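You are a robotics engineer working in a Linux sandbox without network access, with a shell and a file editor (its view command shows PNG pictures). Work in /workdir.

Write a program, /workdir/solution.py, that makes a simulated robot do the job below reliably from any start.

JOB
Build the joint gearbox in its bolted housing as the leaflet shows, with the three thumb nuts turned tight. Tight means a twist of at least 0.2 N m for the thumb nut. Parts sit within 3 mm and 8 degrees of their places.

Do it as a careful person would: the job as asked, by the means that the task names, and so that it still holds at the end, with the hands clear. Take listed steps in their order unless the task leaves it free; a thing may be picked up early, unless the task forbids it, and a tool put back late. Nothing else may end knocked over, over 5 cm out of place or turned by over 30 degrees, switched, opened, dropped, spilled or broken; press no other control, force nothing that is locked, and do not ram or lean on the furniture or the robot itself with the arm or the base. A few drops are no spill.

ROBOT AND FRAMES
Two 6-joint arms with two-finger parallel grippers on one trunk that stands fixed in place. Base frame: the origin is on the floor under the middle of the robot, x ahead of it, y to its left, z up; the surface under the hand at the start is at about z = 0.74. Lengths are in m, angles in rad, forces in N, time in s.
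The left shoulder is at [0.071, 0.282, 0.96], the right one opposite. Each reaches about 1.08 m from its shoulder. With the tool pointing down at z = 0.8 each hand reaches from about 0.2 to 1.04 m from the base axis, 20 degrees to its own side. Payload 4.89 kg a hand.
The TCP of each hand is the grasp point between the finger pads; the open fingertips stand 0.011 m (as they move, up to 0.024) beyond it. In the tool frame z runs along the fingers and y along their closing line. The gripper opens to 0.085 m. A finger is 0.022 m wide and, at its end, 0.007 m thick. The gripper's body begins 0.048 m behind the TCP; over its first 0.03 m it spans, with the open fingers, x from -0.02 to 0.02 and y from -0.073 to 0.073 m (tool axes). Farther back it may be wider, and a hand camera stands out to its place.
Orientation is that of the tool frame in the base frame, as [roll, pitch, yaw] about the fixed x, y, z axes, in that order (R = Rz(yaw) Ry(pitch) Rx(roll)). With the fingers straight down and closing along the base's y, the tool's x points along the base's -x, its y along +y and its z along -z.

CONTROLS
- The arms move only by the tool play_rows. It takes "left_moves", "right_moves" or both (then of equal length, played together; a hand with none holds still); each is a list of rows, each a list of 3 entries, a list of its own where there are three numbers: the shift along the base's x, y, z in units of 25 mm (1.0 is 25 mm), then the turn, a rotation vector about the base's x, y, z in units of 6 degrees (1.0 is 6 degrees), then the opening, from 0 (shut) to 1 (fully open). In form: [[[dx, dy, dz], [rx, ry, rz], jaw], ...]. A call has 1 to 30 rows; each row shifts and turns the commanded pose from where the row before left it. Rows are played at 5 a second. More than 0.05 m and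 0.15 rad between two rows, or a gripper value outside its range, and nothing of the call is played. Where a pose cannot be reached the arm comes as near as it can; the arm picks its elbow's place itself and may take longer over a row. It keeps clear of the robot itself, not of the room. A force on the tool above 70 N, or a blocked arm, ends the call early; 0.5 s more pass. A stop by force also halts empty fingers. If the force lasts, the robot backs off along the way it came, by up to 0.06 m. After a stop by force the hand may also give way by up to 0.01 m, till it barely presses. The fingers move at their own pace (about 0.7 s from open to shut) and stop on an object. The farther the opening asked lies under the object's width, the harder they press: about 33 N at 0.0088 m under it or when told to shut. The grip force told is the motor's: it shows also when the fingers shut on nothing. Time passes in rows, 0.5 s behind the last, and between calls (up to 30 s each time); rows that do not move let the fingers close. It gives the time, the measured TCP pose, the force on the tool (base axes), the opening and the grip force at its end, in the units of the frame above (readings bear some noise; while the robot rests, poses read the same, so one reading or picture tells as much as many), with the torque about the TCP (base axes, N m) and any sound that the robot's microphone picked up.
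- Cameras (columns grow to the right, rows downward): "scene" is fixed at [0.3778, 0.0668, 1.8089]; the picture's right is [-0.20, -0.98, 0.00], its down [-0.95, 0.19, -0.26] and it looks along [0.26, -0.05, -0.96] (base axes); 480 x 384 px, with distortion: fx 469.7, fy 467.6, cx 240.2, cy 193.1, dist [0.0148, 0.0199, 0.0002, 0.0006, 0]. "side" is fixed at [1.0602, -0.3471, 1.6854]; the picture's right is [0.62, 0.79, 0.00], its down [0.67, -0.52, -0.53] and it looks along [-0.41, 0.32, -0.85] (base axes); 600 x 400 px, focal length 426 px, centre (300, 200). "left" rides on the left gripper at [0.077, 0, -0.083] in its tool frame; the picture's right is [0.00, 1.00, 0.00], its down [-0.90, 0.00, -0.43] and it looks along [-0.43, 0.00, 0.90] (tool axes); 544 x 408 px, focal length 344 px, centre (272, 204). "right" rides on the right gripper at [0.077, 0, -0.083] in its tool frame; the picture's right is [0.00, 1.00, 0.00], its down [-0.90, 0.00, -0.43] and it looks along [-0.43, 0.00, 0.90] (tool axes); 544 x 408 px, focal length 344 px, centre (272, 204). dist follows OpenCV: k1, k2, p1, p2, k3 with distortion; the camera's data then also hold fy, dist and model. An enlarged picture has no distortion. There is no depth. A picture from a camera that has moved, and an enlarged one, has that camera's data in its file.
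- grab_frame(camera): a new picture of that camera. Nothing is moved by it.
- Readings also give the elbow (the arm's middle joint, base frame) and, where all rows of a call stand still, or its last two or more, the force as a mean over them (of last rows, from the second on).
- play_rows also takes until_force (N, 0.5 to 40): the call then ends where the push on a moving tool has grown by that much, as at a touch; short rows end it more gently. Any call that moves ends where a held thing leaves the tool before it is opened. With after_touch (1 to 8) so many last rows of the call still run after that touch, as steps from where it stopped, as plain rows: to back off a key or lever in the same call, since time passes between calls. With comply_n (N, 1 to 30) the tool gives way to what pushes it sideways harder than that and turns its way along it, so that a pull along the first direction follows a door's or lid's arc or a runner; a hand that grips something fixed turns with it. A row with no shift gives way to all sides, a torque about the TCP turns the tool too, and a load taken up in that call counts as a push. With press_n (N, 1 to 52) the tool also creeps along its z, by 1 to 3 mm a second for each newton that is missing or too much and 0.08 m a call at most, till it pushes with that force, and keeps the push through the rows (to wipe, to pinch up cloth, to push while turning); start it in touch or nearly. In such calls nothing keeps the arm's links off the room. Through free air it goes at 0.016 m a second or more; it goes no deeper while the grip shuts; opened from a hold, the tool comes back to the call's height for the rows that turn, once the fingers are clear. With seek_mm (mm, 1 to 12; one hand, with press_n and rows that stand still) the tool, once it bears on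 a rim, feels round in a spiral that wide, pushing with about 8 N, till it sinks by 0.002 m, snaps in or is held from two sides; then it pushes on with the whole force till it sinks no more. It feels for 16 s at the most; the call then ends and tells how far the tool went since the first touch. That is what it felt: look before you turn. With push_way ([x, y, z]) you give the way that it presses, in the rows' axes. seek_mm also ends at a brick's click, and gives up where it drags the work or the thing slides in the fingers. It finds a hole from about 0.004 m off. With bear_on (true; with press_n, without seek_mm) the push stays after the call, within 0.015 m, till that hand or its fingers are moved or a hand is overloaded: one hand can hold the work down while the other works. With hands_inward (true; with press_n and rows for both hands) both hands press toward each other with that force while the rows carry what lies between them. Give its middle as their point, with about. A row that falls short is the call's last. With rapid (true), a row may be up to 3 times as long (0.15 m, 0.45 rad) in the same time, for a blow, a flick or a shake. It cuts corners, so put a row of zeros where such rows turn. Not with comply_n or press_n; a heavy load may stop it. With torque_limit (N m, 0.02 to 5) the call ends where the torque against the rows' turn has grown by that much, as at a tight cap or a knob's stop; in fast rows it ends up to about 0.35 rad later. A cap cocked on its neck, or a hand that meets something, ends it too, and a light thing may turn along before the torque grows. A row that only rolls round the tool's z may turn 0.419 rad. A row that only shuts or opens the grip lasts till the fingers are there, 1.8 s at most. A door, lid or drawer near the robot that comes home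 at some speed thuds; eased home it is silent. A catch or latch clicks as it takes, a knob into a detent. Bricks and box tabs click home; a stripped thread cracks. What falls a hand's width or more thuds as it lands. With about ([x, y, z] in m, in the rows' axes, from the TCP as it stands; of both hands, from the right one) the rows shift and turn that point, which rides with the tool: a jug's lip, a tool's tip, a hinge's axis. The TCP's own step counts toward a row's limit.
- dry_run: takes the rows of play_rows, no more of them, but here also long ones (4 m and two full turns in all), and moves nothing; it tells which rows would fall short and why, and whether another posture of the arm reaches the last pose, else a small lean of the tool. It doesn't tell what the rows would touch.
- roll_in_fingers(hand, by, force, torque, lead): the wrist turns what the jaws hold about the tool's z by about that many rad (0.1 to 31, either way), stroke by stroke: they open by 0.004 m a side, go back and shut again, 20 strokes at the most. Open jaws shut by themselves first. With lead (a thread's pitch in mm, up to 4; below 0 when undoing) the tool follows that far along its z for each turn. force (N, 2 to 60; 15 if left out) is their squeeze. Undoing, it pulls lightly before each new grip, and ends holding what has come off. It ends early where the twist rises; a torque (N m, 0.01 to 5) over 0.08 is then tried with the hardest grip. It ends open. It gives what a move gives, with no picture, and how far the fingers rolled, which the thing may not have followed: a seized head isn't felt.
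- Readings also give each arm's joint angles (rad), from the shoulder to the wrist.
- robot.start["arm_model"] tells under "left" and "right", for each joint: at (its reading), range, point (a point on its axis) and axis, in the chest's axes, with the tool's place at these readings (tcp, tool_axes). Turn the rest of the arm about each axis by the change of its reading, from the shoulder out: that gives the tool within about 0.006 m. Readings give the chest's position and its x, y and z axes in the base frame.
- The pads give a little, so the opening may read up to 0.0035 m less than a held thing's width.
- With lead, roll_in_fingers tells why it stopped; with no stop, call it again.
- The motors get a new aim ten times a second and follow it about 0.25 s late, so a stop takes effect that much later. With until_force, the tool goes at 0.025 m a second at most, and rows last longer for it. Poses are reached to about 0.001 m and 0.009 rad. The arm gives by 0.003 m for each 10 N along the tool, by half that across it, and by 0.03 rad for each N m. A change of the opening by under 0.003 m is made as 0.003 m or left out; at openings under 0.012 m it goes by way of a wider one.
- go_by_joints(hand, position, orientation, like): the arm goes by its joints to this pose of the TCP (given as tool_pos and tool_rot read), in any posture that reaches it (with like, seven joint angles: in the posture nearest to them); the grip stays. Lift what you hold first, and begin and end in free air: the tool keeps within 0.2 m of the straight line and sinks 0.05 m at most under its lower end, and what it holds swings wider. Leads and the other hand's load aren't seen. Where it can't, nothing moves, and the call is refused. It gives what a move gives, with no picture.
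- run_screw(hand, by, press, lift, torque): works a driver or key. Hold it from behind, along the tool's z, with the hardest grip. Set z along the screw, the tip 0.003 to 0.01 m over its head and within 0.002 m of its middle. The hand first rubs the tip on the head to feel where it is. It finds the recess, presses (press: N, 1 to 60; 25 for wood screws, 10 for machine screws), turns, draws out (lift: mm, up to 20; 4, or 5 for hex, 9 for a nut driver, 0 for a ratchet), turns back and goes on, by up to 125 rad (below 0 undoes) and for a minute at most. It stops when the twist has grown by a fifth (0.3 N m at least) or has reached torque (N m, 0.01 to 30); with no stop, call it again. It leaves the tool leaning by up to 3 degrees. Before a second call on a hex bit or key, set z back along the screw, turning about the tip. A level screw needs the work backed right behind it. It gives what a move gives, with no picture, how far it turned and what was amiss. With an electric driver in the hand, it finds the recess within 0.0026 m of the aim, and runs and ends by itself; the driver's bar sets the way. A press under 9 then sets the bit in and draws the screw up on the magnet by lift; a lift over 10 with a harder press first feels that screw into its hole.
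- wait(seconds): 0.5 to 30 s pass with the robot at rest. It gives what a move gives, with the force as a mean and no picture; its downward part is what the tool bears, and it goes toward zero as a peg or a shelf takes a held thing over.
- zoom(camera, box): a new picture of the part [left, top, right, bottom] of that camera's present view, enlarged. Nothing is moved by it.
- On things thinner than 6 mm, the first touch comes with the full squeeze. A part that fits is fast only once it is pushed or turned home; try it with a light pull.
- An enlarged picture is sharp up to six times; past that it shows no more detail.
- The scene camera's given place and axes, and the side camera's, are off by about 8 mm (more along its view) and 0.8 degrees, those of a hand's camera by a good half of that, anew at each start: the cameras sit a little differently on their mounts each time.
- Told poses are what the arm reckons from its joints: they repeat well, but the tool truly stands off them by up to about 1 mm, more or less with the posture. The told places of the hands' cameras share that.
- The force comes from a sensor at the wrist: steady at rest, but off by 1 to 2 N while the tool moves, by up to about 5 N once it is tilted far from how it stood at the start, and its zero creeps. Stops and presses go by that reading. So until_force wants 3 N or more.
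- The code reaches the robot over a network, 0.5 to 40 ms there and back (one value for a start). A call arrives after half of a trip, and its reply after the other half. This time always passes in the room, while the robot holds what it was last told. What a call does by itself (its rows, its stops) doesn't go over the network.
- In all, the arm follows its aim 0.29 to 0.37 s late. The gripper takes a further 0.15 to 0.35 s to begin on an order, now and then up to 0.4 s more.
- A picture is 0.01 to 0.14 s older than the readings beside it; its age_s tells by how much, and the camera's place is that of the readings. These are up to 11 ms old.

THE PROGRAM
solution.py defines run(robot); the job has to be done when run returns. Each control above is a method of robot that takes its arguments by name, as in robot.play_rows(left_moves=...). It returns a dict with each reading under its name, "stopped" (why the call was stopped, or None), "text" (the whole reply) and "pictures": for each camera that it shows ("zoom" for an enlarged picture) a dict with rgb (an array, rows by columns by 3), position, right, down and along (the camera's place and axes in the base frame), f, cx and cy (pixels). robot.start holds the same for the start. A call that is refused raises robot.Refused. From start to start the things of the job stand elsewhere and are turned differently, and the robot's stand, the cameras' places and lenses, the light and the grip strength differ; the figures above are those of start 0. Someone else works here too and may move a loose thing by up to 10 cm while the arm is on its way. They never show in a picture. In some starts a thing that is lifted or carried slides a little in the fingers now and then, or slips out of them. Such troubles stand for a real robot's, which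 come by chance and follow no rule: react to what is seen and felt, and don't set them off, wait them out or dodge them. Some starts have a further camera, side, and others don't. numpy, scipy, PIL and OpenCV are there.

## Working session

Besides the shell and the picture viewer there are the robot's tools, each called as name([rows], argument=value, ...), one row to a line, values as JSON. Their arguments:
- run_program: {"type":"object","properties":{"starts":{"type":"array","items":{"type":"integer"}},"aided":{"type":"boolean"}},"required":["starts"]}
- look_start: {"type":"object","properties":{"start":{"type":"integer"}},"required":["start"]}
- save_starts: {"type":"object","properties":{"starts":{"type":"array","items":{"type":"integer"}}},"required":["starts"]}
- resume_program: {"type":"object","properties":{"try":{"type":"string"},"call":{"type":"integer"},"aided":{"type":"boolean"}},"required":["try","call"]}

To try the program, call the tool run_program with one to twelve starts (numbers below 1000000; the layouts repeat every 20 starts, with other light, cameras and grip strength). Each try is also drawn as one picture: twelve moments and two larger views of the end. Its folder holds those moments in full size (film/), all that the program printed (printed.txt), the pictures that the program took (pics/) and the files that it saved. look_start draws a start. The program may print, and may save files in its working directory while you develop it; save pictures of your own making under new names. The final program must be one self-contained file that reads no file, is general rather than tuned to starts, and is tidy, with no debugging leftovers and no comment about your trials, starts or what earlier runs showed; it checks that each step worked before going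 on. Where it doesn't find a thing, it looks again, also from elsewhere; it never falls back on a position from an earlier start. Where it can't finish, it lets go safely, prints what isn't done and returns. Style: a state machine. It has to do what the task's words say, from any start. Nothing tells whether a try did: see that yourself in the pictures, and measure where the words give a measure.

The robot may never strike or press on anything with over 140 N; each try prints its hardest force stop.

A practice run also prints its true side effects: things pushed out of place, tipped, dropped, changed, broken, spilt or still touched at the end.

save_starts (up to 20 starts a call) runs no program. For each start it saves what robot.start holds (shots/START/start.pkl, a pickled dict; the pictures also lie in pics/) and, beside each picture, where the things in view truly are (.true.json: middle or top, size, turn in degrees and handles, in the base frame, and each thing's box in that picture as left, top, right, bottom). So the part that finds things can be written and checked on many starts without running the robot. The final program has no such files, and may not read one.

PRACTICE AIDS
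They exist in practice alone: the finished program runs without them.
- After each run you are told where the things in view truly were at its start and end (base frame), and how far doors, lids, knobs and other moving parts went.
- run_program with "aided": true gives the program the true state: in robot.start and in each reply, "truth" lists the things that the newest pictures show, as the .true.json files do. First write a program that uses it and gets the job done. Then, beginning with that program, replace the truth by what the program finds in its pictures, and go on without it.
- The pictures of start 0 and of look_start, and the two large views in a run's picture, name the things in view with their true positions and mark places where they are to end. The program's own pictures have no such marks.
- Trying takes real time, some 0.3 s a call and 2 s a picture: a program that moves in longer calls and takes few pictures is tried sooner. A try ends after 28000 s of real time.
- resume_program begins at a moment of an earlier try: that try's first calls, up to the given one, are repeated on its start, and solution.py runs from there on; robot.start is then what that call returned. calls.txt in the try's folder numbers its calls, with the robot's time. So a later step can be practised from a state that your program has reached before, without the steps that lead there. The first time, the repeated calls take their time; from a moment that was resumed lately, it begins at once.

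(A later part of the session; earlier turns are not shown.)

```bash
cd /workdir && cat src/50_housing.py src/60_parts.py src/70_chart.py
```

```text
# ---------------------------------------------------------------- the housing, and each hand camera's true mount

NOMINAL_TABLE = 0.74


def spot_housing(views):
    """Places where a dark disc of the housing's size lies on lighter ground, the likeliest first."""
    step = 5 * MM
    xs, ys = np.arange(0.2, 1.15, step), np.arange(-0.6, 0.6, step)
    cells = grid(xs, ys, [NOMINAL_TABLE + DECK]).reshape(len(xs), len(ys), 3)
    total = np.zeros(cells.shape[:2])
    for view in views:
        light = cv2.GaussianBlur(np.log(view.colour(cells).mean(2) + 10), (0, 0), 0.7)
        light[~view.shows(cells)] = np.nan

        def around(radius):
            return np.array([ndimage.shift(light, np.round(polar(-radius / step, a)[:2]), order=0, cval=np.nan)
                             for a in np.arange(20) * 18 * DEG])

        inner, rim, outer = around(0.028), around(0.071), around(0.103)
        level = np.median(np.nan_to_num(np.r_[inner, rim]), axis=0)
        contrast = np.minimum(outer - level, 0.5) - np.minimum(np.abs(rim - level) + np.abs(inner - level), 0.5)
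        total += np.maximum(np.nan_to_num(contrast).mean(0), 0) ** 2
    peaks = np.argwhere((total == ndimage.maximum_filter(total, 21)) & (total > 0.02))
    return [cells[i, j] - UP * DECK for i, j in sorted(peaks, key=lambda peak: -total[tuple(peak)])]


def arrow_spin(fits):
    """The turn by whole holes that brings the housing's x onto its white arrow, from views and the poses in them."""
    arrow = np.array([(x * MM, y * MM, DECK) for x in range(61, 73) for y in (-1, 1)])
    return max(spins(np.eye(4), np.arange(9) * 40 * DEG),
               key=lambda spin: sum(np.median(view.colour(apply(pose @ spin, arrow))) for view, pose in fits))


def fit_housing(view, guess, reach, turned):
    """Fits the empty housing in one view, with no trust in the camera's pose. Gives the pose and its support."""
    shifts = grid(steps(reach, 2 * MM), steps(reach, 2 * MM), steps(16 * MM, 4 * MM))
    pose, _ = search([view], HOUSING, [guess], shifts, 2 * MM, not turned)
    if turned:
        near = grid(steps(3 * MM, 1.5 * MM), steps(3 * MM, 1.5 * MM), steps(6 * MM, 3 * MM))
        pose, _ = search([view], HOUSING, spins(pose, np.arange(0, 40, 2) * DEG), near, 1.2 * MM)
        pose = pose @ arrow_spin([(view, pose)])
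    near = grid(steps(2.1 * MM, 0.7 * MM), steps(2.1 * MM, 0.7 * MM), steps(4 * MM, MM))
    pose, _ = search([view], HOUSING, spins(pose, steps(1.5 * DEG, 0.75 * DEG)), near, 0.6 * MM)
    return refine([view], HOUSING, pose, FREE, (1.5, 1, 0.7, 0.5, 0.4, 0.3))


def solve_mount(sightings, housing):
    """The camera's mount and the housing's pose that agree best with all sightings, and the misfit left."""
    def poses(x):
        return MOUNT @ frame(x[:3], rotation(x[3:6])), upright(x[6:9], x[9])

    def misfits(x):
        mount, pose = poses(x)
        return np.concatenate([(across * (seen - apply(inverse(tool @ mount) @ pose, points))).sum(1)
                               for tool, points, across, seen in sightings])

    x = np.r_[np.zeros(6), housing[:3, 3], yaw_of(housing)]
    prior = np.r_[np.zeros(6), housing[:2, 3], NOMINAL_TABLE, x[9]]
    stiffness = np.diag(100 / np.square([0.005] * 3 + [0.008] * 3 + [1, 1, 0.001, 1]))
    for scale in np.array([3, 2, 1, 0.5, 0.3, 0.3, 0.3]) * MM:
        misfit = misfits(x)
        jacobian = np.array([(misfit - misfits(x + step)) / 1e-6 for step in np.eye(10) * 1e-6]).T
        weighted = jacobian.T * robust_weights(misfit, scale)
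        x = x + np.linalg.solve(weighted @ jacobian + stiffness, weighted @ misfit + stiffness @ (prior - x))
    return *poses(x), float(np.median(np.abs(misfits(x))))


def sighting(view, pose):
    """The housing's edges as this view shows them, in the camera's own frame."""
    points, tangents = HOUSING.edges(pose, view)
    across, seen, found = find_edges(view, points, tangents, 0.3 * MM)
    return (view.tool, apply(inverse(pose), points[found]), across[found] @ view.camera[:3, :3],
            apply(inverse(view.camera), seen[found]))


# ---------------------------------------------------------------- the parts, in the leaflet's order

class Kind:
    """A kind of part; all given in mm.

    seats: (radius, degrees from the arrow, height of the foot) in the housing; entry: how far above its seat it first
    meets anything; grip: (width, height of the fingertips); bulk: (radius, height) cylinders that hold it;
    face: (colour, height, inner radius, outer radius) of what shows from above; body: (radius, height) of rings inside
    the stuff of that colour; topples: by how many degrees it can lean and be told apart, 90 if its ends are alike.
    """

    def __init__(self, name, shape, seats, entry, grip, bulk, face, body, topples):
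        self.name, self.shape = name, shape
        self.seats = [frame(polar(radius * MM, angle * DEG, z * MM)) for radius, angle, z in seats]
        self.entry = entry * MM
        self.width, self.tips = np.array(grip) * MM
        self.bulk = np.array(bulk) * MM
        self.radius, self.height = self.bulk.max(0)
        self.size = math.hypot(self.radius, self.height / 2)
        self.colour, self.face = face[0], np.array(face[1:]) * MM
        self.body = np.vstack([circle(radius, z, count=4 + radius // 2)[:, :3] for radius, z in body]) * MM
        radius, height = self.bulk[0]
        self.skin = np.vstack([hull(np.eye(4), radius, 0, height), hull(np.eye(4), self.width / 2, height / 2, self.height)])
        self.topples = topples * DEG
        self.reversible, self.rolls = topples == 90, len(bulk) == 1


STUDS = (60, 180, 300)
RING_PIN = Kind("ring pin", PIN, [(48, 40 * k, 20) for k in range(9)], 12, (12, 24), [(6, 40)],
                ("steel", 40, 0, 4), [(3, z) for z in (3, 14, 26, 37)], 90)
THUMB_NUT = Kind("thumb nut", NUT, [(69, a, 66) for a in STUDS], 9, (26.4, 4), [(13.5, 15)],
                 ("red", 13, 5, 12), [(11, 7), (11, 13), (5, 2)], 180)
KINDS = [
    RING_PIN,
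    Kind("cam", CAM, [(3, 0, 32)], 32, (25, 7), [(12.5, 20)],
         ("gold", 17, 7, 11), [(10, 3), (10, 17)], 90),
    Kind("lobed disc", DISC, [(3, 0, 32)], 32, (34, 10.5), [(45, 9), (17, 19)],
         ("orange", 8, 32, 39), [(36, 2), (36, 7)], 60),
    Kind("output flange", FLANGE, [(0, 0, 34)], 24, (32, 32), [(33, 24), (16, 48)],
         ("steel", 24, 0, 30), [(30, 22), (14, 30), (14, 45)], 135),
    Kind("spacer", SPACER, [(69, a, 32) for a in STUDS], 43, (18, 14), [(9, 28)],
         ("black", 24, 0, 7.5), [(7, 3), (7, 14), (7, 25)], 90),
    Kind("gearbox cover", COVER, [(0, 0, 60)], 22, (50, 7.5), [(56, 6), (25, 17)],
         ("blue", 6, 26, 53), [(53, 3), (22, 14)], 60),
    THUMB_NUT,
]


class Thing:
    """One part and where it was last seen."""

    def __init__(self, kind, pose):
        self.kind = kind
        self.put(pose)

    def put(self, pose):
        """Notes the pose, and upright cylinders that hold the part as rows of x, y, radius and the top's z."""
        self.pose, self.place, self.middle = pose, pose[:3, 3], apply(pose, UP * self.kind.height / 2)
        pieces = [hull(pose, radius, 0, height) for radius, height in self.kind.bulk]
        if self.kind.shape is COVER:
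            pieces += [hull(pose @ frame(polar(pitch * MM, a * DEG)), 12 * MM, 0, 6 * MM)
                       for a in STUDS for pitch in (58, 68)]
        self.posts = [(*piece.mean(0)[:2], max(apart(point, piece.mean(0)) for point in piece), piece[:, 2].max())
                      for piece in pieces]


# ---------------------------------------------------------------- keeping clear

def corner_gap(a, b):
    """The distance from a body's corner, given how far a point lies outside each of its two faces."""
    return np.hypot(np.maximum(a, 0), np.maximum(b, 0)) + np.minimum(np.maximum(a, b), 0)


class Room:
    """What stands on the table, as far as the hands must keep clear of it."""

    def __init__(self, housing):
        self.housing, self.rack, self.leaflet, self.edge = housing, None, None, None
        self.table = housing[2, 3]
        self.loose, self.built = [], []
        rows = [(0, 0, 81 * MM, DECK), (0, 0, 6 * MM, 64 * MM)]
        rows += [(STUD_RADIUS, a, 3 * MM, STUD_TOP) for a in STUDS]
        rows += [(109 * MM, a, 7 * MM, 19 * MM) for a in range(45, 360, 90)]
        self.housing_posts = [(*apply(housing, polar(pitch, a * DEG))[:2], radius, self.table + top)
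                              for pitch, a, radius, top in rows]

    def slabs(self):
        """The square things, as pose, half width and height."""
        slabs = (self.housing, PLATE_HALF, PLATE_TOP), (self.rack, RACK_HALF, RACK_TOP)
        return [slab for slab in slabs if slab[0] is not None]

    def footing(self, place):
        """How far above the table a part stands there: the rack's holes have a floor."""
        in_rack = self.rack is not None and np.abs(apply(inverse(self.rack), place)[:2]).max() < RACK_HALF
        return RACK_FLOOR if in_rack else 0.0

    def stands(self, thing):
        """Whether the part stands on the table the right way up."""
        height = thing.place[2] - self.table - self.footing(thing.place)
        return lean_of(thing.pose) < 6 * DEG and abs(height) < 3 * MM

    def from_edge(self, place):
        """How far the place lies inside the table's edge."""
        return cv2.pointPolygonTest(self.edge, (float(place[0]), float(place[1])), True)

    def leaflet_gaps(self, points):
        if self.leaflet is None:
            return np.ones(len(points))
        x, y, z = apply(inverse(self.leaflet), points).T
        sine, cosine = math.sin(LEAFLET_SLOPE), math.cos(LEAFLET_SLOPE)
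        face = corner_gap(z * cosine - x * sine, z - LEAFLET_LENGTH * sine)
        return corner_gap(np.abs(y) - LEAFLET_HALF, face) - 3 * MM

    def gaps(self, points, without=None):
        """How far each point is from anything that stands on the table."""
        posts = np.array(self.housing_posts + [post for thing in self.built + self.loose if thing is not without
                                               for post in thing.posts])
        reach = posts[:, 2:3] + 0.08
        near = (posts[:, :2] > points[:, :2].min(0) - reach) & (posts[:, :2] < points[:, :2].max(0) + reach)
        x, y, radius, top = posts[near.all(1)].T
        gaps = corner_gap(np.hypot(points[:, :1] - x, points[:, 1:2] - y) - radius, points[:, 2:] - top)
        gaps = np.minimum(gaps.min(1, initial=1.0), self.leaflet_gaps(points))
        for pose, half, top in self.slabs():
            x, y, z = apply(inverse(pose), points).T
            gaps = np.minimum(gaps, corner_gap(corner_gap(np.abs(x) - half, np.abs(y) - half), z - top))
        return gaps

    def clearance(self, balls, without=None):
        """The least gap between the balls, rows of place and radius, and anything that stands on the table."""
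        return float((self.gaps(balls[:, :3], without) - balls[:, 3]).min())

    def hides(self, points, eye):
        """Which of the points something stands in front of."""
        if not len(points):
            return np.zeros(0, bool)
        rays = points[:, None] + unit(eye - points)[:, None] * np.arange(1, 80, 3)[:, None] * MM
        return (self.gaps(rays.reshape(-1, 3)) < -0.5 * MM).reshape(len(points), -1).any(1)


# ---------------------------------------------------------------- finding things on the table

def colour_maps(view, room):
    """For each of the parts' colours, where the picture has it, judged against the table's own."""
    table = room.housing[:3, 3] + grid(np.arange(-0.22, 0.4, 0.01), steps(0.7, 0.01))
    light = np.log(cv2.GaussianBlur(view.rgb, (0, 0), 0.8) + 6)
    tints = np.dstack([light[..., 0] - light[..., 1], light[..., 2] - light[..., 1], light[..., 1]])
    ground = sample(tints, view.project(table[view.shows(table)]))
    warmth = ground[:, 0] - ground[:, 1]
    ground = ground[(warmth >= np.percentile(warmth, 40)) & (warmth <= np.percentile(warmth, 85))]
    red, blue, bright = np.moveaxis(tints - np.median(ground, 0), 2, 0)
    grey = np.clip((blue - red - 0.12) / 0.08, 0, 1) * (blue - red < 0.55)
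    maps = {"red": (red > 0.6) & (blue > -0.22), "orange": (red > 0.36) & (blue < -0.28),
            "gold": (red < 0.33) & (red > -0.05) & (blue < -0.33), "blue": (red < -0.33) & (blue > 0.42),
            "black": (np.abs(blue - red - 0.3) < 0.2) & (bright < -0.55),
            "steel": grey * (bright > -0.7), "cream": np.clip(bright / 0.1, 0, 1) * (np.abs(blue - red - 0.13) < 0.06),
            "table": (np.abs(blue - red) < 0.1) & (np.abs(bright) < 0.4)}
    return {name: np.asarray(mask, np.float32) for name, mask in maps.items()}


def ring_mean(image, inner, outer):
    reach = steps(math.ceil(outer), 1)
    distance = np.hypot(*np.meshgrid(reach, reach))
    kernel = ((distance >= inner) & (distance <= outer)).astype(np.float32)
    return cv2.filter2D(image, -1, kernel / kernel.sum(), borderType=cv2.BORDER_CONSTANT)


class Chart:
    """What a set of views shows of the table, seen from above. What is known gets blanked out of the views."""
    STEP = 1.5 * MM

    def __init__(self, views, room, middle, half):
        self.views, self.room = views, room
        xs, ys = steps(half[0], self.STEP), steps(half[1], self.STEP)
        self.cells = np.r_[middle[:2], room.table] + grid(xs, ys).reshape(len(xs), len(ys), 3)
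        self.maps = [colour_maps(view, room) for view in views]
        self.open = [view.beside_fingers.copy() for view in views]
        self.on_table = np.ones(self.cells.shape[:2], bool)

    def blank(self, points):
        for view, mask in zip(self.views, self.open):
            view.paint_out(mask, points)

    def blank_posts(self, posts):
        for x, y, radius, top in posts:
            self.blank(hull(frame((x, y, 0)), radius + 2 * MM, self.room.table, top))

    def blank_slab(self, pose, half, top):
        self.blank(apply(pose, grid((-half, half), (-half, half), (0, top))))

    def blank_leaflet(self):
        depth, height = LEAFLET_LENGTH * math.cos(LEAFLET_SLOPE), LEAFLET_LENGTH * math.sin(LEAFLET_SLOPE)
        sides = -LEAFLET_HALF - 4 * MM, LEAFLET_HALF + 4 * MM
        corners = np.r_[grid((-5 * MM, depth), sides), grid([depth], sides, [height])]
        self.blank(apply(self.room.leaflet, corners))

    def layers(self, colour, height):
        """For each view, where the cells at this height have the colour, and where they show at all."""
        corner, size = self.cells[0, 0] + UP * height, self.cells.shape[:2]
        for view, maps, mask in zip(self.views, self.maps, self.open):
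            yield [view.from_above(image, corner, self.STEP, size) for image in (maps[colour] * mask, mask)]

    def outline_table(self):
        coloured, shown = np.sum(list(self.layers("table", 0.0)), axis=0)
        top = cv2.morphologyEx((coloured > 0.6 * shown + 0.1).astype(np.uint8), cv2.MORPH_OPEN, np.ones((15, 15)))
        if not top.any():
            raise Trouble("the table does not show")
        corners = cv2.convexHull(cv2.findNonZero(top))[:, 0]
        self.on_table = cv2.erode(cv2.fillConvexPoly(top, corners, 1), np.ones((7, 7))) > 0
        return self.cells[corners[:, 1], corners[:, 0], :2].astype(np.float32)

    def likeness(self, colour, height, inner, outer, margin):
        """How much each cell is the middle of a ring of the colour, with none of it beyond the margin."""
        total, weight = np.zeros((2, *self.cells.shape[:2]), np.float32)
        for coloured, shown in self.layers(colour, height):
            seen = ring_mean(shown, inner / self.STEP, outer / self.STEP)
            score = ring_mean(coloured, inner / self.STEP, outer / self.STEP) / np.maximum(seen, 0.3)
            score -= 0.8 * ring_mean(coloured, margin / self.STEP, margin / self.STEP + 2)
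            trust = np.square(np.square(seen))
            total += score * trust
            weight += trust
        return total / np.maximum(weight, 0.5) * self.on_table

    def peaks(self, score, least, spacing):
        score = cv2.GaussianBlur(score, (0, 0), 0.7)
        found = []
        while score.max() > least and len(found) < 14:
            best = np.unravel_index(score.argmax(), score.shape)
            found.append((self.cells[best], float(score[best])))
            cv2.circle(score, (int(best[1]), int(best[0])), round(spacing / self.STEP), 0, -1)
        return found

    def showing(self, point):
        return [view for view, mask in zip(self.views, self.open) if sample(mask, view.project(point[None]))[0] > 0.5]

    def spots(self, kind):
        """Parts of this kind that stand on the table by both colour and outline, the surest first."""
        found, near = [], grid(steps(3 * MM, MM), steps(3 * MM, MM))
        for place, hue in self.peaks(self.likeness(kind.colour, *kind.face, kind.radius + 3 * MM), 0.3, kind.width):
            views = self.showing(place + UP * kind.face[0]) or self.views
            outline = np.median([search([view], kind.shape, [upright(place)], near, 0.8 * MM, False)[1]
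                                 for view in views])
            if outline > 0.2:
                found.append((hue * outline, Thing(kind, upright(place + UP * self.room.footing(place)))))
        return [thing for _, thing in sorted(found, key=lambda row: -row[0])]

    def rack(self):
        found = self.peaks(self.likeness("cream", 16 * MM, 0, 52 * MM, 80 * MM), 0.15, 0.1)[:3]
        fits = [search(self.views, RACK, spins(upright(place), np.arange(0, 90, 3) * DEG),
                       grid(steps(0.02, 2.5 * MM), steps(0.02, 2.5 * MM)), 1.8 * MM) for place, _ in found]
        pose, score = max(fits, key=lambda fit: fit[1], default=(None, 0.0))
        return pose if score > 0.5 else None

    def furnish(self):
        """Enters the rack, the table's edge and the standing parts into the room."""
        room = self.room
        room.rack = self.rack()
        self.blank_posts(room.housing_posts)
        self.blank_slab(*room.slabs()[0])
        self.blank_leaflet()
        room.edge = self.outline_table()
        room.loose = []
        for kind in sorted(KINDS, key=lambda kind: -kind.radius):
            for thing in self.spots(kind)[:len(kind.seats)]:
                if kind.shape is COVER:
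                    thing.put(search(self.views, COVER, spins(thing.pose, np.arange(0, 120, 3) * DEG),
                                     grid(steps(4 * MM, 2 * MM), steps(4 * MM, 2 * MM)), 1.5 * MM)[0])
                room.loose.append(thing)
                self.blank_posts(thing.posts)


def fit_leaflet(views, housing):
    """The leaflet stands behind the housing. Gives its pose."""
    guess = upright(housing[:3, 3] + (0.2, 0, 4 * MM))
    pose, _ = search(views, LEAFLET, spins(guess, steps(18, 2) * DEG),
                     grid(steps(0.07, 5 * MM), steps(0.15, 5 * MM)), 3 * MM)
    return search(views, LEAFLET, spins(pose, steps(2, 0.5) * DEG),
                  grid(steps(6 * MM, 1.5 * MM), steps(8 * MM, 2 * MM)), 1.2 * MM)[0]
```

```bash
cd /workdir && cat src/75_hunt.py src/80_plan.py
```

```text
# ---------------------------------------------------------------- finding a part that may lie anywhere, in any pose

def cube(reach, step):
    return grid(*[steps(reach, step)] * 3)


def leanings(kind, middle):
    """Poses of a part with its middle at the place, spread evenly over the ways it can lean."""
    step = np.clip(5.5 * MM / kind.size, 15 * DEG, 22.5 * DEG)
    return [frame(middle, rotation(UP * heading) @ rotation((0, lean, 0))) @ frame(-UP * kind.height / 2)
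            for lean in np.linspace(0, kind.topples, round(kind.topples / step) + 1)
            for heading in turn_in(max(1, round(2 * math.pi * math.sin(lean) / step)))]


def unexplained(view, room):
    """A mask that leaves out the edges of the housing and of what is built into it."""
    mask, width = view.beside_fingers.copy(), 2 * MM / view.pixel_size(room.housing[:3, 3])
    for x, y, radius, top in room.housing_posts + [post for thing in room.built for post in thing.posts]:
        if radius < 10 * MM:
            foot = DECK if top > room.table + DECK else PLATE_TOP
            view.paint_out(mask, hull(frame((x, y, 0)), radius + 1.5 * MM, room.table + foot, top + MM))
    for shape, pose in [(HOUSING, room.housing), (PLATE, room.housing)] + [(t.kind.shape, t.pose) for t in room.built]:
        points, tangents = shape.edges(pose, view)
        shown = ~room.hides(points, view.eye)
        dashes = view.project(points[shown, None] + tangents[shown, None] * np.array([[-3.5], [3.5]]) * MM)
        cv2.polylines(mask, list(dashes.round().astype(np.int32)), False, 0, round(2 * width))
    return mask


def hue_map(view, room, kind):
    """Where the picture has the kind's colour. The housing is grey too: there, only unexplained edges count."""
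    hue = colour_maps(view, room)[kind.colour] * view.beside_fingers
    for other in room.loose + room.built:
        if other.kind.colour == kind.colour:
            view.paint_out(hue, hull(other.pose, other.kind.radius + MM, other.kind.height / 2, other.kind.height + MM))
    if kind.colour not in ("steel", "black"):
        return hue
    view.heed(unexplained(view, room))
    busy = cv2.GaussianBlur(np.linalg.norm(view.edge_field(1.0), axis=2), (0, 0), 2.5)
    clear = np.ones_like(hue)
    view.paint_out(clear, np.r_[hull(room.housing, 86 * MM, 0, DECK),
                                apply(room.housing, grid(*[(-PLATE_HALF - MM, PLATE_HALF + MM)] * 2, (0, PLATE_TOP)))])
    return hue * clear + (1 - clear) * np.maximum(hue, 0.6) * np.minimum(2 * busy, 1)


class Hunt:
    """Looks for a part of one kind in a set of views, by its edges and, if the views are wide, by its colour."""
    STEP, PATCH = 3 * MM, 48 * MM

    def __init__(self, views, room, kind, wide):
        self.views, self.room, self.kind = views, room, kind
        self.hues = [hue_map(view, room, kind) for view in views] if wide else []

    def oddness(self, pose, shifts):
        """A penalty for each shift at which the part would hover or stick in something, and a small one for leaning."""
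        skin = (apply(pose, self.kind.skin) + shifts[:, None]).reshape(-1, 3)
        gaps = np.minimum(self.room.gaps(skin), skin[:, 2] - self.room.table).reshape(len(shifts), -1).min(1)
        return 0.04 * np.clip(np.abs(gaps) / MM - 2.5, 0, 8) + 0.08 * min(1.0, 3 * abs(math.sin(2 * lean_of(pose))))

    def best(self, poses, shifts, blur, marks=False, resting=False):
        """The best of all the poses at all the shifts, and its mean score over the views that show it."""
        table = np.zeros((len(poses), len(shifts)))
        showing = max(sum(view.shows(apply(poses[0], UP * self.kind.height / 2)) for view in self.views), 2.5)
        for row, pose in zip(table, poses):
            for view in self.views:
                row += scores(view, self.kind.shape, pose, shifts, blur, marks) / showing
            for view, hue in zip(self.views, self.hues):
                row += sample(hue, view.project(apply(pose, self.kind.body) + shifts[:, None])).mean(1) / showing
        if resting:
            least = np.percentile(table, 95) if table.size > 2000 else table.min()
            for row, pose in zip(table, poses):
                likely = row >= least
                row[~likely] = -1
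                if likely.any():
                    row[likely] -= self.oddness(pose, shifts[likely])
        i, j = np.unravel_index(table.argmax(), table.shape)
        return shifted(poses[i], shifts[j]), float(table[i, j])

    def polish(self, pose, blurs, marks=False, resting=False):
        for blur in np.array(blurs) * MM:
            turns = steps(1, 1) * blur / self.kind.size
            turns = grid(turns, turns, turns if marks else (0.0,)) @ pose[:3, :3].T
            poses = [swung(pose, apply(pose, UP * self.kind.height / 2), turn) for turn in turns]
            pose, score = self.best(poses, cube(2 * blur, blur), blur, marks, resting)
        return pose, score

    def places(self, middle, reach):
        """Where the part's middle may be, by the colour there and by what it could rest on; and how likely."""
        kind, room = self.kind, self.room
        cells = np.r_[middle[:2], room.table] + grid(steps(reach, self.STEP), steps(reach, self.STEP),
                                                     np.arange(6 * MM, 0.125, self.STEP))
        votes, voters = np.zeros((2, len(cells)))
        for view, hue in zip(self.views, self.hues):
            spread, pixels = 0.6 * kind.radius / view.pixel_size(cells[len(cells) // 2]), view.project(cells)
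            votes += sample(cv2.GaussianBlur(hue, (0, 0), spread), pixels)
            voters += sample(view.beside_fingers, pixels)
        votes /= np.maximum(voters, 2.5)
        cells, votes = cells[votes > 0.2], votes[votes > 0.2]
        if not len(cells):
            return cells, votes
        gaps = np.concatenate([room.gaps(some) for some in np.array_split(cells, len(cells) // 5000 + 1)])
        rests = gaps > (3 * MM if kind is RING_PIN else -4 * MM)
        rests &= np.minimum(gaps, cells[:, 2] - room.table) < kind.size + self.STEP
        return cells[rests], votes[rests]

    def guesses(self, middle, reach):
        """Poses that the views suggest within reach of the middle: the convincing at once, then the best of the rest."""
        kind, doubtful = self.kind, []
        cells, votes = self.places(middle, reach)
        while len(cells) and len(doubtful) < 10:
            centre = cells[votes.argmax()]
            patch = np.abs(cells - centre).max(1) < max(self.PATCH / 2, kind.size)
            likeliest = cells[patch][np.argsort(-votes[patch])[:400]]
            cells, votes = cells[~patch], votes[~patch]
            pose, _ = self.best(leanings(kind, centre), likeliest - centre, 1.5 * MM, resting=True)
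            pose, score = self.polish(pose, (2, 1.5, 1, 1), resting=True)
            note("guess", apply(pose, UP * kind.height / 2) * 1000, lean_of(pose) / DEG, score)
            if score > 0.95:
                yield pose
            else:
                doubtful.append((score, pose))
        yield from [pose for score, pose in sorted(doubtful, key=lambda row: -row[0])[:2] if score > 0.5]

    def fit_near(self, guess):
        shape = self.kind.shape
        pose, _ = self.polish(guess, (1.5, 1.5, 1, 0.6))
        if shape.folds:
            pose, _ = self.best(spins(pose, turn_in(120)[:120 // shape.folds]), cube(MM, MM), 1.2 * MM, True)
            pose, _ = self.polish(pose, (1.5, 1.5, 1, 1, 0.6), True)
        pose, _ = refine(self.views, shape, pose, FREE, (1, 0.7, 0.5), self.room)
        supports = [refine([view], shape, pose, SLIGHT, room=self.room)[1] for view in self.views]
        note("fit", np.array(supports))
        return pose, float(np.median(supports)) if supports else 0.0

    def fit(self, guess):
        """The pose that enlarged views bear out, near the guess or else leaning any way; and its support."""
        fits = [self.fit_near(guess)]
        if fits[0][1] < 0.65:
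            for view in self.views:
                view.heed(unexplained(view, self.room))
            poses = leanings(self.kind, apply(guess, UP * self.kind.height / 2))
            fits.append(self.fit_near(self.best(poses, cube(12 * MM, 3 * MM), 1.8 * MM, resting=True)[0]))
        return max(fits, key=lambda fit: fit[1])


def slide_in_fingers(view, room, kind, hold):
    """How far the held part has moved up along its axis between the pads, and the support for that."""
    view.heed()
    pose = view.tool @ hold
    shifts = grid([0.0], steps(0.5, 0.5), np.arange(-12, 10, 0.25)) * MM
    shifts = shifts @ np.c_[view.tool[:3, :2], pose[:3, 2]].T
    moved, support = refine([view], kind.shape, search([view], kind.shape, [pose], shifts, 0.3 * MM)[0], SLIGHT, room=room)
    return float((moved[:3, 3] - pose[:3, 3]) @ pose[:3, 2]), support


def height_over(view, room, kind, goal):
    """How far above the goal the part sits, and the support for that."""
    shifts = grid(steps(0.5, 0.5), steps(0.5, 0.5), np.arange(-3, 15, 0.25)) * MM
    pose, support = refine([view], kind.shape, search([view], kind.shape, [goal], shifts, 0.3 * MM)[0], SLIGHT, room=room)
    return pose[2, 3] - goal[2, 3], support


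def sits_in(thing, seat):
    folds = thing.kind.shape.folds
    turned = abs(wrap(yaw_of(thing.pose) - yaw_of(seat), 2 * math.pi / folds)) if folds else 0.0
    return np.linalg.norm(thing.place - seat[:3, 3]) < 2.5 * MM and max(lean_of(thing.pose), turned) < 6 * DEG


# ---------------------------------------------------------------- planning a grasp and its placing

CARRY_HEIGHT = 92 * MM
APPROACH_GAP, RELEASE_GAP, TIGHT_GAP = 6 * MM, 4 * MM, 2.5 * MM
ENOUGH_ROOM = 8 * MM
STEEPEST = math.cos(62 * DEG)


class Grasp:
    """A pose of the tool in which the jaws close on a width, coming down with a gap on either side."""

    def __init__(self, tool, width, gap, worth, clear=True):
        self.tool, self.width, self.gap, self.worth, self.clear = tool, width, gap, worth, clear


def gripping(kind, place, yaw, tilt):
    """The tool's pose in which the pads hold a part that stands at the place."""
    axes, pad = tool_axes(yaw, tilt), 6 * MM
    on_axis = place + UP * (kind.tips + 11 * MM * abs(math.sin(tilt)) + pad * math.cos(tilt))
    return frame(on_axis - axes[:, 2] * (tip_reach(kind.width) - pad), axes)


def merit(arm, tool, gap):
    """Room round the fingers counts most; then an arm that is neither stretched nor wound up."""
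    return min(gap, ENOUGH_ROOM) - 0.5 * MM * arm.twist(tool) - 0.05 * max(0.0, arm.stretch(tool) - 0.77)


def within_reach(arm, room, tool):
    """Whether the arm reaches the pose, and the height for carrying above it."""
    lift = max(0.0, room.table + CARRY_HEIGHT + 0.055 - tool[2, 3])
    return arm.reaches(tool) and arm.reaches(shifted(tool, UP * lift))


def standing_grasps(arm, room, thing):
    """Grasps from above for a part that stands, the best first."""
    kind, found = thing.kind, []
    for tilt in (0.0,) if kind is THUMB_NUT else (0.0, -0.3):
        for yaw in arm.bearing(thing.place) + steps(WRIST_LIMIT - 0.1, 0.1):
            tool = gripping(kind, thing.place, yaw, tilt)
            if within_reach(arm, room, tool):
                gap = room.clearance(arm.balls(tool, kind.width + 2 * APPROACH_GAP), thing)
                found.append(Grasp(tool, kind.width, APPROACH_GAP, merit(arm, tool, gap) + 10 * MM * tilt))
    return sorted(found, key=lambda grasp: -grasp.worth)


def seating(arm, room, thing, hold, seats):
    """The merit, the seat and the part's pose in it that suit a part held so, or None."""
    kind, found = thing.kind, []
    for seat in seats:
        for pose in spins(arm.housing @ seat, turn_in(kind.shape.folds or 36)):
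            tool = pose @ inverse(hold)
            if within_reach(arm, room, tool):
                gap = room.clearance(arm.balls(tool, kind.width + 2 * RELEASE_GAP), thing)
                found.append((merit(arm, tool, gap) - 0.01 * apart(thing.place, pose[:3, 3]), seat, pose))
    return max(found, key=lambda row: row[0], default=None)


def seating_grasp(arm, room, thing, seats):
    """The best grasp from which the arm can also seat the thing, or None."""
    return next((grasp for grasp in standing_grasps(arm, room, thing)[:12]
                 if seating(arm, room, thing, inverse(grasp.tool) @ thing.pose, seats)), None)


def route(arm, room, goal):
    """Waypoints to the goal: straight if that is clear, else round the near side of the leaflet."""
    def leaflet_gap(pose):
        balls = arm.balls(pose, FULL_WIDTH / 2)
        return (room.leaflet_gaps(balls[:, :3]) - balls[:, 3]).min()

    start = arm.aim
    least = min(15 * MM, leaflet_gap(start) - MM, leaflet_gap(goal) - MM)
    for back in np.arange(0, 0.3, 0.05):
        x = max(start[0, 3], goal[0, 3]) - back
        way = [frame((min(x, end[0, 3]), *end[1:3, 3]), end[:3, :3]) for end in (start, goal) if back] + [goal]
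        if all(leaflet_gap(pose) > least for a, b in zip([start] + way, way) for pose in arm.between(a, b, 0.02)):
            return way
    raise Trouble("no clear way past the leaflet")


# ---------------------------------------------------------------- picking up a stray part and standing it on the table

def rests(kind, hold, width):
    """The ways to put down a part held so, standing before lying: whether it stands, and its pose over the origin."""
    approach, found = hold[2, :3], []
    downs = [-UP, UP] if kind.reversible else [-UP]
    if kind.rolls and abs(approach[2]) < 0.9:
        downs.append(unit(approach * (1, 1, 0)))
    for down in downs:
        if down @ approach > STEEPEST:
            side = unit(np.cross(down, UP)) if abs(down[2]) < 0.5 else np.array([0.0, 1.0, 0.0])
            axes, stands = np.array([np.cross(down, side), side, -down]), abs(down[2]) > 0.5
            pose = frame(UP * (kind.height / 2 if stands else kind.radius), axes) @ frame(-UP * kind.height / 2)
            if lowest(placed(pose @ inverse(hold), hand_balls(round(width, 3)))) > 1.5 * MM:
                found.append((stands, pose))
    return found


def stray_holds(kind, level):
    """Tool poses in the part's frame, with the width gripped and the grip's quality, for a part that leans so."""
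    start = kind.bulk[:-1, 1].max(initial=5 * MM if kind is THUMB_NUT else 0.0)
    heights = np.linspace(start + 3 * MM, kind.height - 3 * MM, 5 if kind is RING_PIN else 3)
    ways = [(tool_axes(spin, tilt), kind.width, heights) for spin in turn_in(24) for tilt in turn_in(24)]
    if kind.rolls:
        ways += [(tool_axes(spin + math.pi / 2, math.pi / 2) @ rotation(UP * roll), kind.height, [kind.height / 2])
                 for spin in turn_in(24) for roll in (-math.pi / 2, math.pi / 2)]
    for axes, width, spots in ways:
        _, closing, approach = level[2] @ axes
        if abs(closing) < 0.27 and -approach > STEEPEST:
            for height in spots:
                for x, _, depth in grid((-7, 0, 7), zs=(3.5, 6, 10)) * MM:
                    tool = frame(UP * height - axes @ (x, 0, tip_reach(width) - depth), axes)
                    quality = 0.2 * depth - 0.1 * abs(x) - 0.05 * abs(height - kind.height / 2) - 6 * MM * abs(closing)
                    yield tool, width, quality - 2 * MM * approach


def stray_grasps(arm, room, thing):
    """Grasps for a part in any pose, the best first; those count most from which it can be stood up."""
    kind, axis, found = thing.kind, thing.pose[:3, 2], []
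    level = rotation(UP * math.atan2(axis[1], axis[0])) @ rotation((0, lean_of(thing.pose), 0))
    pose = frame(thing.place, level)
    for hold, width, quality in stray_holds(kind, level):
        tool = pose @ hold
        if not within_reach(arm, room, tool):
            continue
        balls = arm.balls(tool, width + 2 * TIGHT_GAP)
        x, y, z = apply(inverse(pose), balls[:, :3]).T
        own = min((corner_gap(np.hypot(x, y) - radius, np.maximum(z - height, -z)) - balls[:, 3]).min()
                  for radius, height in kind.bulk)
        if min(own, lowest(balls) - room.table) < 1.2 * MM:
            continue
        ways, gap = rests(kind, inverse(hold), width), room.clearance(balls, thing)
        if ways and gap > -TIGHT_GAP:
            beside = room.clearance(balls + (0, 0, 4 * MM, 0), thing)
            worth = merit(arm, tool, beside / 2) + quality + 8 * MM * ways[0][0] + 8 * min(0.0, gap - 1.2 * MM)
            found.append(Grasp(tool, width, np.clip(beside / 2 + MM, TIGHT_GAP, APPROACH_GAP), worth, gap > 0.5 * MM))
    return sorted(found, key=lambda grasp: (not grasp.clear, -grasp.worth))


def drag(arm, room, thing):
    """How shut fingertips, resting on a lying part, best draw it into the open: their pose and way; or None.

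    The part follows them along its axis, and rolls half as far as they go across it.
    """
    kind, axis = thing.kind, thing.pose[:3, 2]
    if abs(axis[2]) > 0.5:
        return None
    along = unit(axis * (1, 1, 0))
    across, core = np.cross(UP, along), thing.middle + np.linspace(-0.4, 0.4, 5)[:, None] * kind.height * axis

    def openness(shift):
        beside = core[1:-1, None] + shift + UP * 3 * MM + np.array([[-1], [1]]) * across * (kind.radius + 10 * MM)
        return np.minimum(room.gaps(beside.reshape(-1, 3), thing), 8 * MM).reshape(-1, 2).min(1).mean()

    moves, part = [], np.c_[core, [kind.radius] * len(core)]
    snug = min(room.clearance(part, thing), 0.0) - MM
    for far, roll, _ in grid(steps(90, 10), (-14, -7, 0, 7, 14)) * MM:
        shift = far * along + roll * across
        gain = openness(shift) - openness(0) - 0.02 * np.linalg.norm(shift)
        if (gain > 0.5 * MM and room.from_edge(thing.middle + shift) > 0.04
                and all(room.clearance(part + np.r_[shift * t, 0], thing) > snug for t in np.linspace(0, 1, 16))):
            moves.append((gain, far, roll))
    for _, far, roll in sorted(moves, reverse=True):
        way, found = far * along + 2 * roll * across, []
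        for yaw in turn_in(8):
            spare = 11 * MM * abs(math.sin(yaw)) + 7 * MM * abs(math.cos(yaw)) - abs(roll) / 2 - 1.5 * MM
            for contact in core[::2] if spare > 0 else ():
                for offset in np.array([-spare, 0, spare]) - roll / 2:
                    tool = frame(contact + offset * across + UP * (kind.radius + tip_reach(0)),
                                 tool_axes(math.atan2(axis[1], axis[0]) + yaw))
                    if within_reach(arm, room, tool) and arm.reaches(shifted(tool, way)):
                        balls = arm.balls(tool, 0.0)
                        gap = min(room.clearance(balls + np.r_[way * t, 0], thing) for t in np.linspace(0, 1, 7))
                        if gap > MM:
                            found.append((merit(arm, tool, gap) - 0.2 * apart(tool[:3, 3], thing.middle), tool))
        if found:
            return max(found, key=lambda row: row[0])[1], way
    return None


def free_spot(arm, room, kind, hold, width):
    """The pose at a free spot of the table in which the held part is best put down, or None."""
    spots = room.housing[:3, 3] + grid(np.arange(-0.24, 0.1, 0.02), steps(0.44, 0.02))
    space = np.minimum(room.gaps(spots), [room.from_edge(spot) - 0.03 for spot in spots]) - kind.shape.span
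    worth = 0.1 * np.minimum(space, 0.06) - 0.01 * np.linalg.norm(spots - arm.aim[:3, 3], axis=1)
    worth -= 0.01 * np.linalg.norm(spots - room.housing[:3, 3], axis=1)
    order = [i for i in np.argsort(-worth) if space[i] > 12 * MM]
    for _, rest in rests(kind, hold, width):
        for some in (order[:40:2], order[40::8]):
            found = []
            for i in some:
                for pose in (upright(spots[i], yaw) @ rest for yaw in turn_in(12)):
                    tool = pose @ inverse(hold)
                    if within_reach(arm, room, tool):
                        gap = room.clearance(arm.balls(tool, width + 2 * APPROACH_GAP))
                        if gap > ENOUGH_ROOM and lowest(arm.balls(tool, width)) > room.table + MM:
                            found.append((worth[i] + merit(arm, tool, gap), pose))
            if found:
                return max(found, key=lambda row: row[0])[1]
    return None
```

```bash
cd /workdir && sed -n 1,300p src/90_job.py
```

```text
# ---------------------------------------------------------------- the job, as a state machine

CALIBRATION_VIEWS = [  # aim x and y from the housing, distance, yaw, tilt
    (0, 0, 0.32, 0, 0.2), (0, 0, 0.23, 0, 0), (0, 0, 0.23, -1.3, 0), (0, 0, 0.23, 0, 0.4), (0, 0, 0.23, 1.3, 0),
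    (0, 0, 0.26, 0, -0.3), (0, 0.07, 0.25, 0, 0), (0, -0.07, 0.25, 0, 0), (-0.06, 0, 0.27, 0, 0)]
SURVEY_AIMS = [(0, 0), (-0.08, 0.15), (0.14, 0.15), (0.14, 0.39), (-0.08, 0.39)]
ROUND_VIEWS = [(-1.4, 0.05), (0, 0), (0, 0.45), (0, 0.8), (1.4, 0.05)]  # yaw, tilt
SEARCH_REACH = 0.13
NUT_TORQUE = 0.3
PATIENCE = 30


class Job:
    """Each state is a method that does one step, checks it and returns the next state."""

    def __init__(self, robot):
        self.robot = robot
        readings = dict(robot.start)
        self.arms = [Arm(robot, name, readings) for name in ("left", "right")]
        self.arm = self.room = self.housing = None
        self.seats = {kind: list(kind.seats) for kind in KINDS}
        self.leaflet_views, self.survey_views = [], []
        self.thing = self.grasp = self.stroke = self.hold = self.seat = self.goal = None
        self.direct = False
        self.lost, self.guesses, self.places, self.tried = None, None, [], []
        self.troubles = 0

    def run(self):
        state = self.find_housing
        while state:
            try:
                state = state()
            except (Trouble, self.robot.Refused) as trouble:
                print(f"Trouble in {state.__name__}: {trouble}")
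                note("TROUBLE", self.arms[0].readings["time"], state.__name__, trouble)
                self.troubles += 1
                state = self.recover if self.troubles < PATIENCE else self.give_up

    # -- moves and looks that the states share

    def go(self, *goals, **options):
        stopped = self.arm.move(*goals, **options)
        if stopped:
            raise Trouble(stopped)

    def holding(self):
        return self.hold is not None and self.arm.width > self.grasp.width - 5 * MM

    def aloft(self, tool):
        """The pose, raised if need be till the hand and its load pass over everything."""
        low = lowest(self.arm.balls(tool, self.arm.width))
        if self.hold is not None:
            kind = self.thing.kind
            low = min(low, hull(tool @ self.hold, kind.radius, 0, kind.height)[:, 2].min())
        return shifted(tool, UP * max(0.0, self.room.table + CARRY_HEIGHT - low))

    def rise(self, **options):
        if self.aloft(self.arm.aim)[2, 3] > self.arm.aim[2, 3] + 2 * MM:
            self.go(self.aloft(self.arm.aim), stride=0.02, **options)

    def travel(self, goal, rest=2):
        self.rise()
        arm, stride = self.arm, 0.04 if self.hold is None else 0.025
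        way = [arm.aim] + route(arm, self.room, goal)
        self.go(*(self.aloft(pose) for a, b in zip(way, way[1:]) for pose in arm.between(a, b, stride)), rest=rest)

    def park(self):
        goal = frame((0.5, self.arm.side * 0.52, 1.05), tool_axes(0))
        if self.room:
            self.travel(goal, 0)
        else:
            self.go(goal)

    def switch(self, arm):
        if self.arm not in (arm, None):
            self.park()
        self.arm = arm

    def look_round(self, point, distance, look):
        """Views of the point from all sides that the arm can get to."""
        arm, views = self.arm, []
        arm.opening = 0.0
        for yaw, tilt in ROUND_VIEWS[::1 if arm.yaw(arm.aim) < 0 else -1]:
            tool = self.aloft(arm.looking_at(point, distance, yaw, tilt))
            if arm.reaches(tool) and self.room.clearance(arm.balls(tool, 0.0)) > 8 * MM:
                self.travel(tool)
                views.append(look())
        return views

    def sight(self, reach):
        """Looks closely at the thing from where the hand is, and notes where it is now."""
        thing, kind, arm = self.thing, self.thing.kind, self.arm
        view = arm.look_at(hull(thing.pose, kind.shape.span + reach, 0, kind.height))
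        if self.direct:
            guess = upright((*thing.place[:2], arm.housing[2, 3] + self.room.footing(thing.place)))
            pose, support = fit_upright(view, kind.shape, guess, reach)
        else:
            view.heed()
            pose, _ = search([view], kind.shape, [thing.pose], grid(*[steps(reach, reach / 8)] * 2), reach / 10)
            pose, support = refine([view], kind.shape, pose, SLIGHT, room=self.room)
        note("sight", kind.name, arm.name, pose[:3, 3] * 1000, (pose[:3, 3] - thing.place) * 1000, support)
        keep("sight", (kind.name, view, pose))
        if support < 0.35:
            raise Trouble(f"the {kind.name} is not where it was")
        thing.put(pose)

    def height_left(self):
        """How far the held part is above its goal, with any slide in the fingers allowed for."""
        arm, kind = self.arm, self.thing.kind
        if not self.holding():
            raise Trouble(f"the {kind.name} has slipped out")
        view = arm.look_at(hull(arm.pose @ self.hold, kind.shape.span + 4 * MM, -8 * MM, kind.height + 4 * MM))
        slide, support = slide_in_fingers(view, self.room, kind, self.hold)
        note("held", slide * 1000, support)
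        keep("held", (kind.name, view, self.hold))
        if support < 0.3:
            raise Trouble(f"the {kind.name} has turned in the fingers")
        if abs(slide) > 1.5 * MM:
            self.hold = self.hold @ frame(UP * slide)
        return (arm.pose @ self.hold)[2, 3] - self.goal[2, 3]

    def lower(self):
        """Lowers the held part toward its goal till it touches. Gives how far above the goal it is."""
        arm = self.arm
        left = (arm.aim @ self.hold)[2, 3] - self.goal[2, 3]
        touched = arm.move(shifted(arm.aim, -UP * (left + 8 * MM)), stride=2.5 * MM, until_force=6)
        note("down", (touched or "")[20:70], difference(arm.pose @ self.hold, self.goal) * 1000, arm.force)
        if not self.holding():
            raise Trouble(f"the {self.thing.kind.name} has slipped out")
        return (arm.pose @ self.hold)[2, 3] - self.goal[2, 3]

    def let_go(self, gap):
        self.arm.set_jaws(self.grasp.width + 2 * gap)
        self.hold = None
        self.rise(rest=2)

    def count_seated(self, thing, seat):
        self.room.built.append(thing)
        self.seats[thing.kind] = [other for other in self.seats[thing.kind] if other is not seat]
        self.thing = None

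    def stray(self):
        """The first known part that does not stand on the table, or None."""
        return next((thing for thing in self.room.loose if not self.room.stands(thing)), None)

    def neighbours(self):
        """The parts close to the thing that can be moved out of its way."""
        room, thing = self.room, self.thing
        movable = room.loose + (room.built if all(other.kind is RING_PIN for other in room.built) else [])
        return [other for other in movable if other is not thing
                and apart(other.middle, thing.middle) < thing.kind.size + other.kind.radius + 0.025]

    def untried(self, tool):
        return all(np.linalg.norm(difference(tool, other) * (1, 1, 1, 0.02, 0.02, 0.02)) > 6 * MM
                   for other in self.tried)

    def begin_search(self, kind, place):
        """Forgets the thing. The search begins at the place and then covers the table, the nearest pieces first."""
        room = self.room
        room.loose = [thing for thing in room.loose if thing is not self.thing]
        pieces = room.housing[:3, 3] + grid(np.arange(-2, 3) * 0.17, steps(0.8, 0.2))
        pieces = [piece for piece in pieces if room.from_edge(piece) > 0.0 and room.leaflet_gaps(piece[None])[0] > 0]
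        self.places = [np.r_[place[:2], room.table]] + sorted(pieces, key=lambda piece: apart(piece, place))
        self.lost, self.thing = kind, None
        return self.search

    # -- states: getting to know the table

    def find_housing(self):
        pictures = [self.robot.grab_frame(camera=name)["pictures"][name]
                    for name in ("scene", "side") if name in self.robot.start["pictures"]]
        views = [arm.look() for arm in self.arms] + [View(picture, camera_pose(picture)) for picture in pictures]
        places = [place for place in spot_housing(views) if all(apart(place, other) > 0.04 for other in self.places)]
        self.places = self.places + places[:1] if places else []
        if not places:
            raise Trouble("the housing does not show")
        self.housing = upright(places[0])
        self.arm = self.arm or self.arms[0]
        return self.calibrate

    def calibrate(self):
        """Finds the housing, and the camera's true mount, as the next arm reckons them."""
        self.switch(next(arm for arm in self.arms[::-1] if arm.housing is None))
        arm, housing, sightings, fits, misfit = self.arm, self.housing, [], [], 1.0
        arm.opening = 0.0
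        for dx, dy, distance, yaw, tilt in CALIBRATION_VIEWS:
            first = not sightings
            self.go(arm.looking_at(housing[:3, 3] + (dx, dy, DECK), distance, yaw, tilt), rest=2)
            view = arm.look_at(hull(housing, 0.12 if first else 0.088, DECK, DECK))
            pose, support = fit_housing(view, housing, 0.05 if first else 0.016, first)
            note("cal", support)
            if support > 0.3:
                sightings.append(sighting(view, pose))
                fits.append((view, pose))
                arm.mount, housing, misfit = solve_mount(sightings, pose if first else housing)
            elif first:
                raise Trouble("the housing is not where it seemed to be")
        note(arm.name, len(sightings), housing[:3, 3] * 1000, yaw_of(housing) / DEG, misfit * 1000)
        if len(sightings) < 5 or misfit > 0.5 * MM:
            arm.mount = MOUNT
            raise Trouble("the views of the housing disagree")
        arm.housing = self.housing = housing @ arrow_spin(fits)
        self.room = self.room or Room(arm.housing)
        return self.survey

    def survey(self):
        arm, room, middle = self.arm, self.room, self.room.housing[:3, 3]
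        self.travel(arm.looking_at(middle + (0.25, arm.side * 0.08, 0.1), 0.43, 0, -0.15))
        self.leaflet_views.append(arm.look())
        for dx, dy in SURVEY_AIMS:
            self.travel(arm.looking_at(middle + (dx, arm.side * dy, 0), 0.39, 0, 0.35))
            self.survey_views.append(arm.look())
        if any(arm.housing is None for arm in self.arms):
            return self.calibrate
        keep("survey", (self.leaflet_views, self.survey_views, room.housing))
        room.leaflet = fit_leaflet(self.leaflet_views, room.housing)
        Chart(self.survey_views, room, middle + (0.07, 0, 0), (0.37, 0.8)).furnish()
        note("survey", len(room.loose), room.rack is not None, room.edge.min(0), room.edge.max(0))
        return self.choose

    # -- states: fitting one part

    def choose(self):
        kind = next((kind for kind in KINDS if self.seats[kind]), None)
        if kind is None:
            return self.finish
        self.thing = self.stray()
        if self.thing:
            return self.begin_search(self.thing.kind, self.thing.middle)
        things = [thing for thing in self.room.loose if thing.kind is kind]
        if not things:
            return self.begin_search(kind, self.room.housing[:3, 3])
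        offers = [(grasp.worth - 4 * MM * apart(thing.place, arm.base) - (arm is not self.arm) * 0.8 * MM, arm, thing)
                  for thing in things for arm in self.arms for grasp in standing_grasps(arm, self.room, thing)[:1]]
        for _, arm, thing in sorted(offers, key=lambda offer: -offer[0]):
            grasp = seating_grasp(arm, self.room, thing, self.seats[kind])
            if grasp and grasp.worth > -2 * MM:
                self.switch(arm)
                self.thing, self.grasp, self.direct = thing, grasp, True
                return self.inspect
        self.thing = things[0]
        return self.fetch

    def inspect(self):
        """Looks at the part from above and settles on the grasp."""
        arm, thing = self.arm, self.thing
        arm.opening = self.grasp.width + 2 * self.grasp.gap
        self.travel(self.grasp.tool)
        self.sight(12 * MM)
        self.grasp = seating_grasp(arm, self.room, thing, self.seats[thing.kind])
        if not self.grasp:
            raise Trouble(f"the {thing.kind.name} cannot be brought to its seat")
        note("merit", self.grasp.worth * 1000, "yaw", arm.yaw(self.grasp.tool))
        return self.pick

    def pick(self):
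        arm, thing, grasp = self.arm, self.thing, self.grasp
        arm.opening = grasp.width + 2 * grasp.gap
        top = max(post[3] for post in thing.posts)
        above = UP * (top + 12 * MM - lowest(arm.balls(grasp.tool, grasp.width)))
        self.go(self.aloft(shifted(grasp.tool, above)), shifted(grasp.tool, above), stride=0.03, rest=2)
        before = thing.place
        self.sight(4 * MM)
        tool = shifted(grasp.tool, thing.place - before)
        self.go(shifted(tool, above), rest=1)
        arm.settle(shifted(tool, above))
        self.tried.append(tool)
        if arm.move(shifted(arm.aim, -above), stride=5 * MM, until_force=6):
            note("touch", difference(arm.pose, tool) * 1000, arm.force)
            if arm.pose[2, 3] > tool[2, 3] + 2.5 * MM:
                raise Trouble("the fingers met something on the way down")
            self.go(shifted(arm.aim, UP * MM))
        arm.set_jaws(0)
        note("grip", arm.width * 1000, difference(arm.pose, tool) * 1000, arm.force)
        if not -4.5 * MM < arm.width - grasp.width < 1.5 * MM:
            arm.set_jaws(grasp.width + 2 * grasp.gap)
            raise Trouble(f"the fingers missed the {thing.kind.name}")
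        self.tried.pop()
        self.hold = inverse(arm.pose) @ thing.pose
        self.hold[1, 3] -= apply(self.hold, UP * thing.kind.height / 2)[1]
        self.room.loose.remove(thing)
        return self.carry if self.direct else self.set_aside

    def carry(self):
        """Brings the part over its seat; the wrist does its turning before the part is over the housing."""
        arm, thing = self.arm, self.thing
        chosen = seating(arm, self.room, thing, self.hold, self.seats[thing.kind])
        if not chosen:
            raise Trouble(f"no seat for the {thing.kind.name} is in reach")
        _, self.seat, self.goal = chosen
        self.go(shifted(arm.aim, UP * 10 * MM), stride=5 * MM)
        over = self.aloft(self.goal @ inverse(self.hold))
        way = (thing.place - self.goal[:3, 3]) * (1, 1, 0)
        beside = shifted(over, unit(way) * min(np.linalg.norm(way), 0.12))
        if arm.reaches(beside) and self.room.clearance(arm.balls(beside, arm.width)) > ENOUGH_ROOM:
            self.travel(beside, 0)
        self.travel(over)
        self.height_left()
        return self.insert
```

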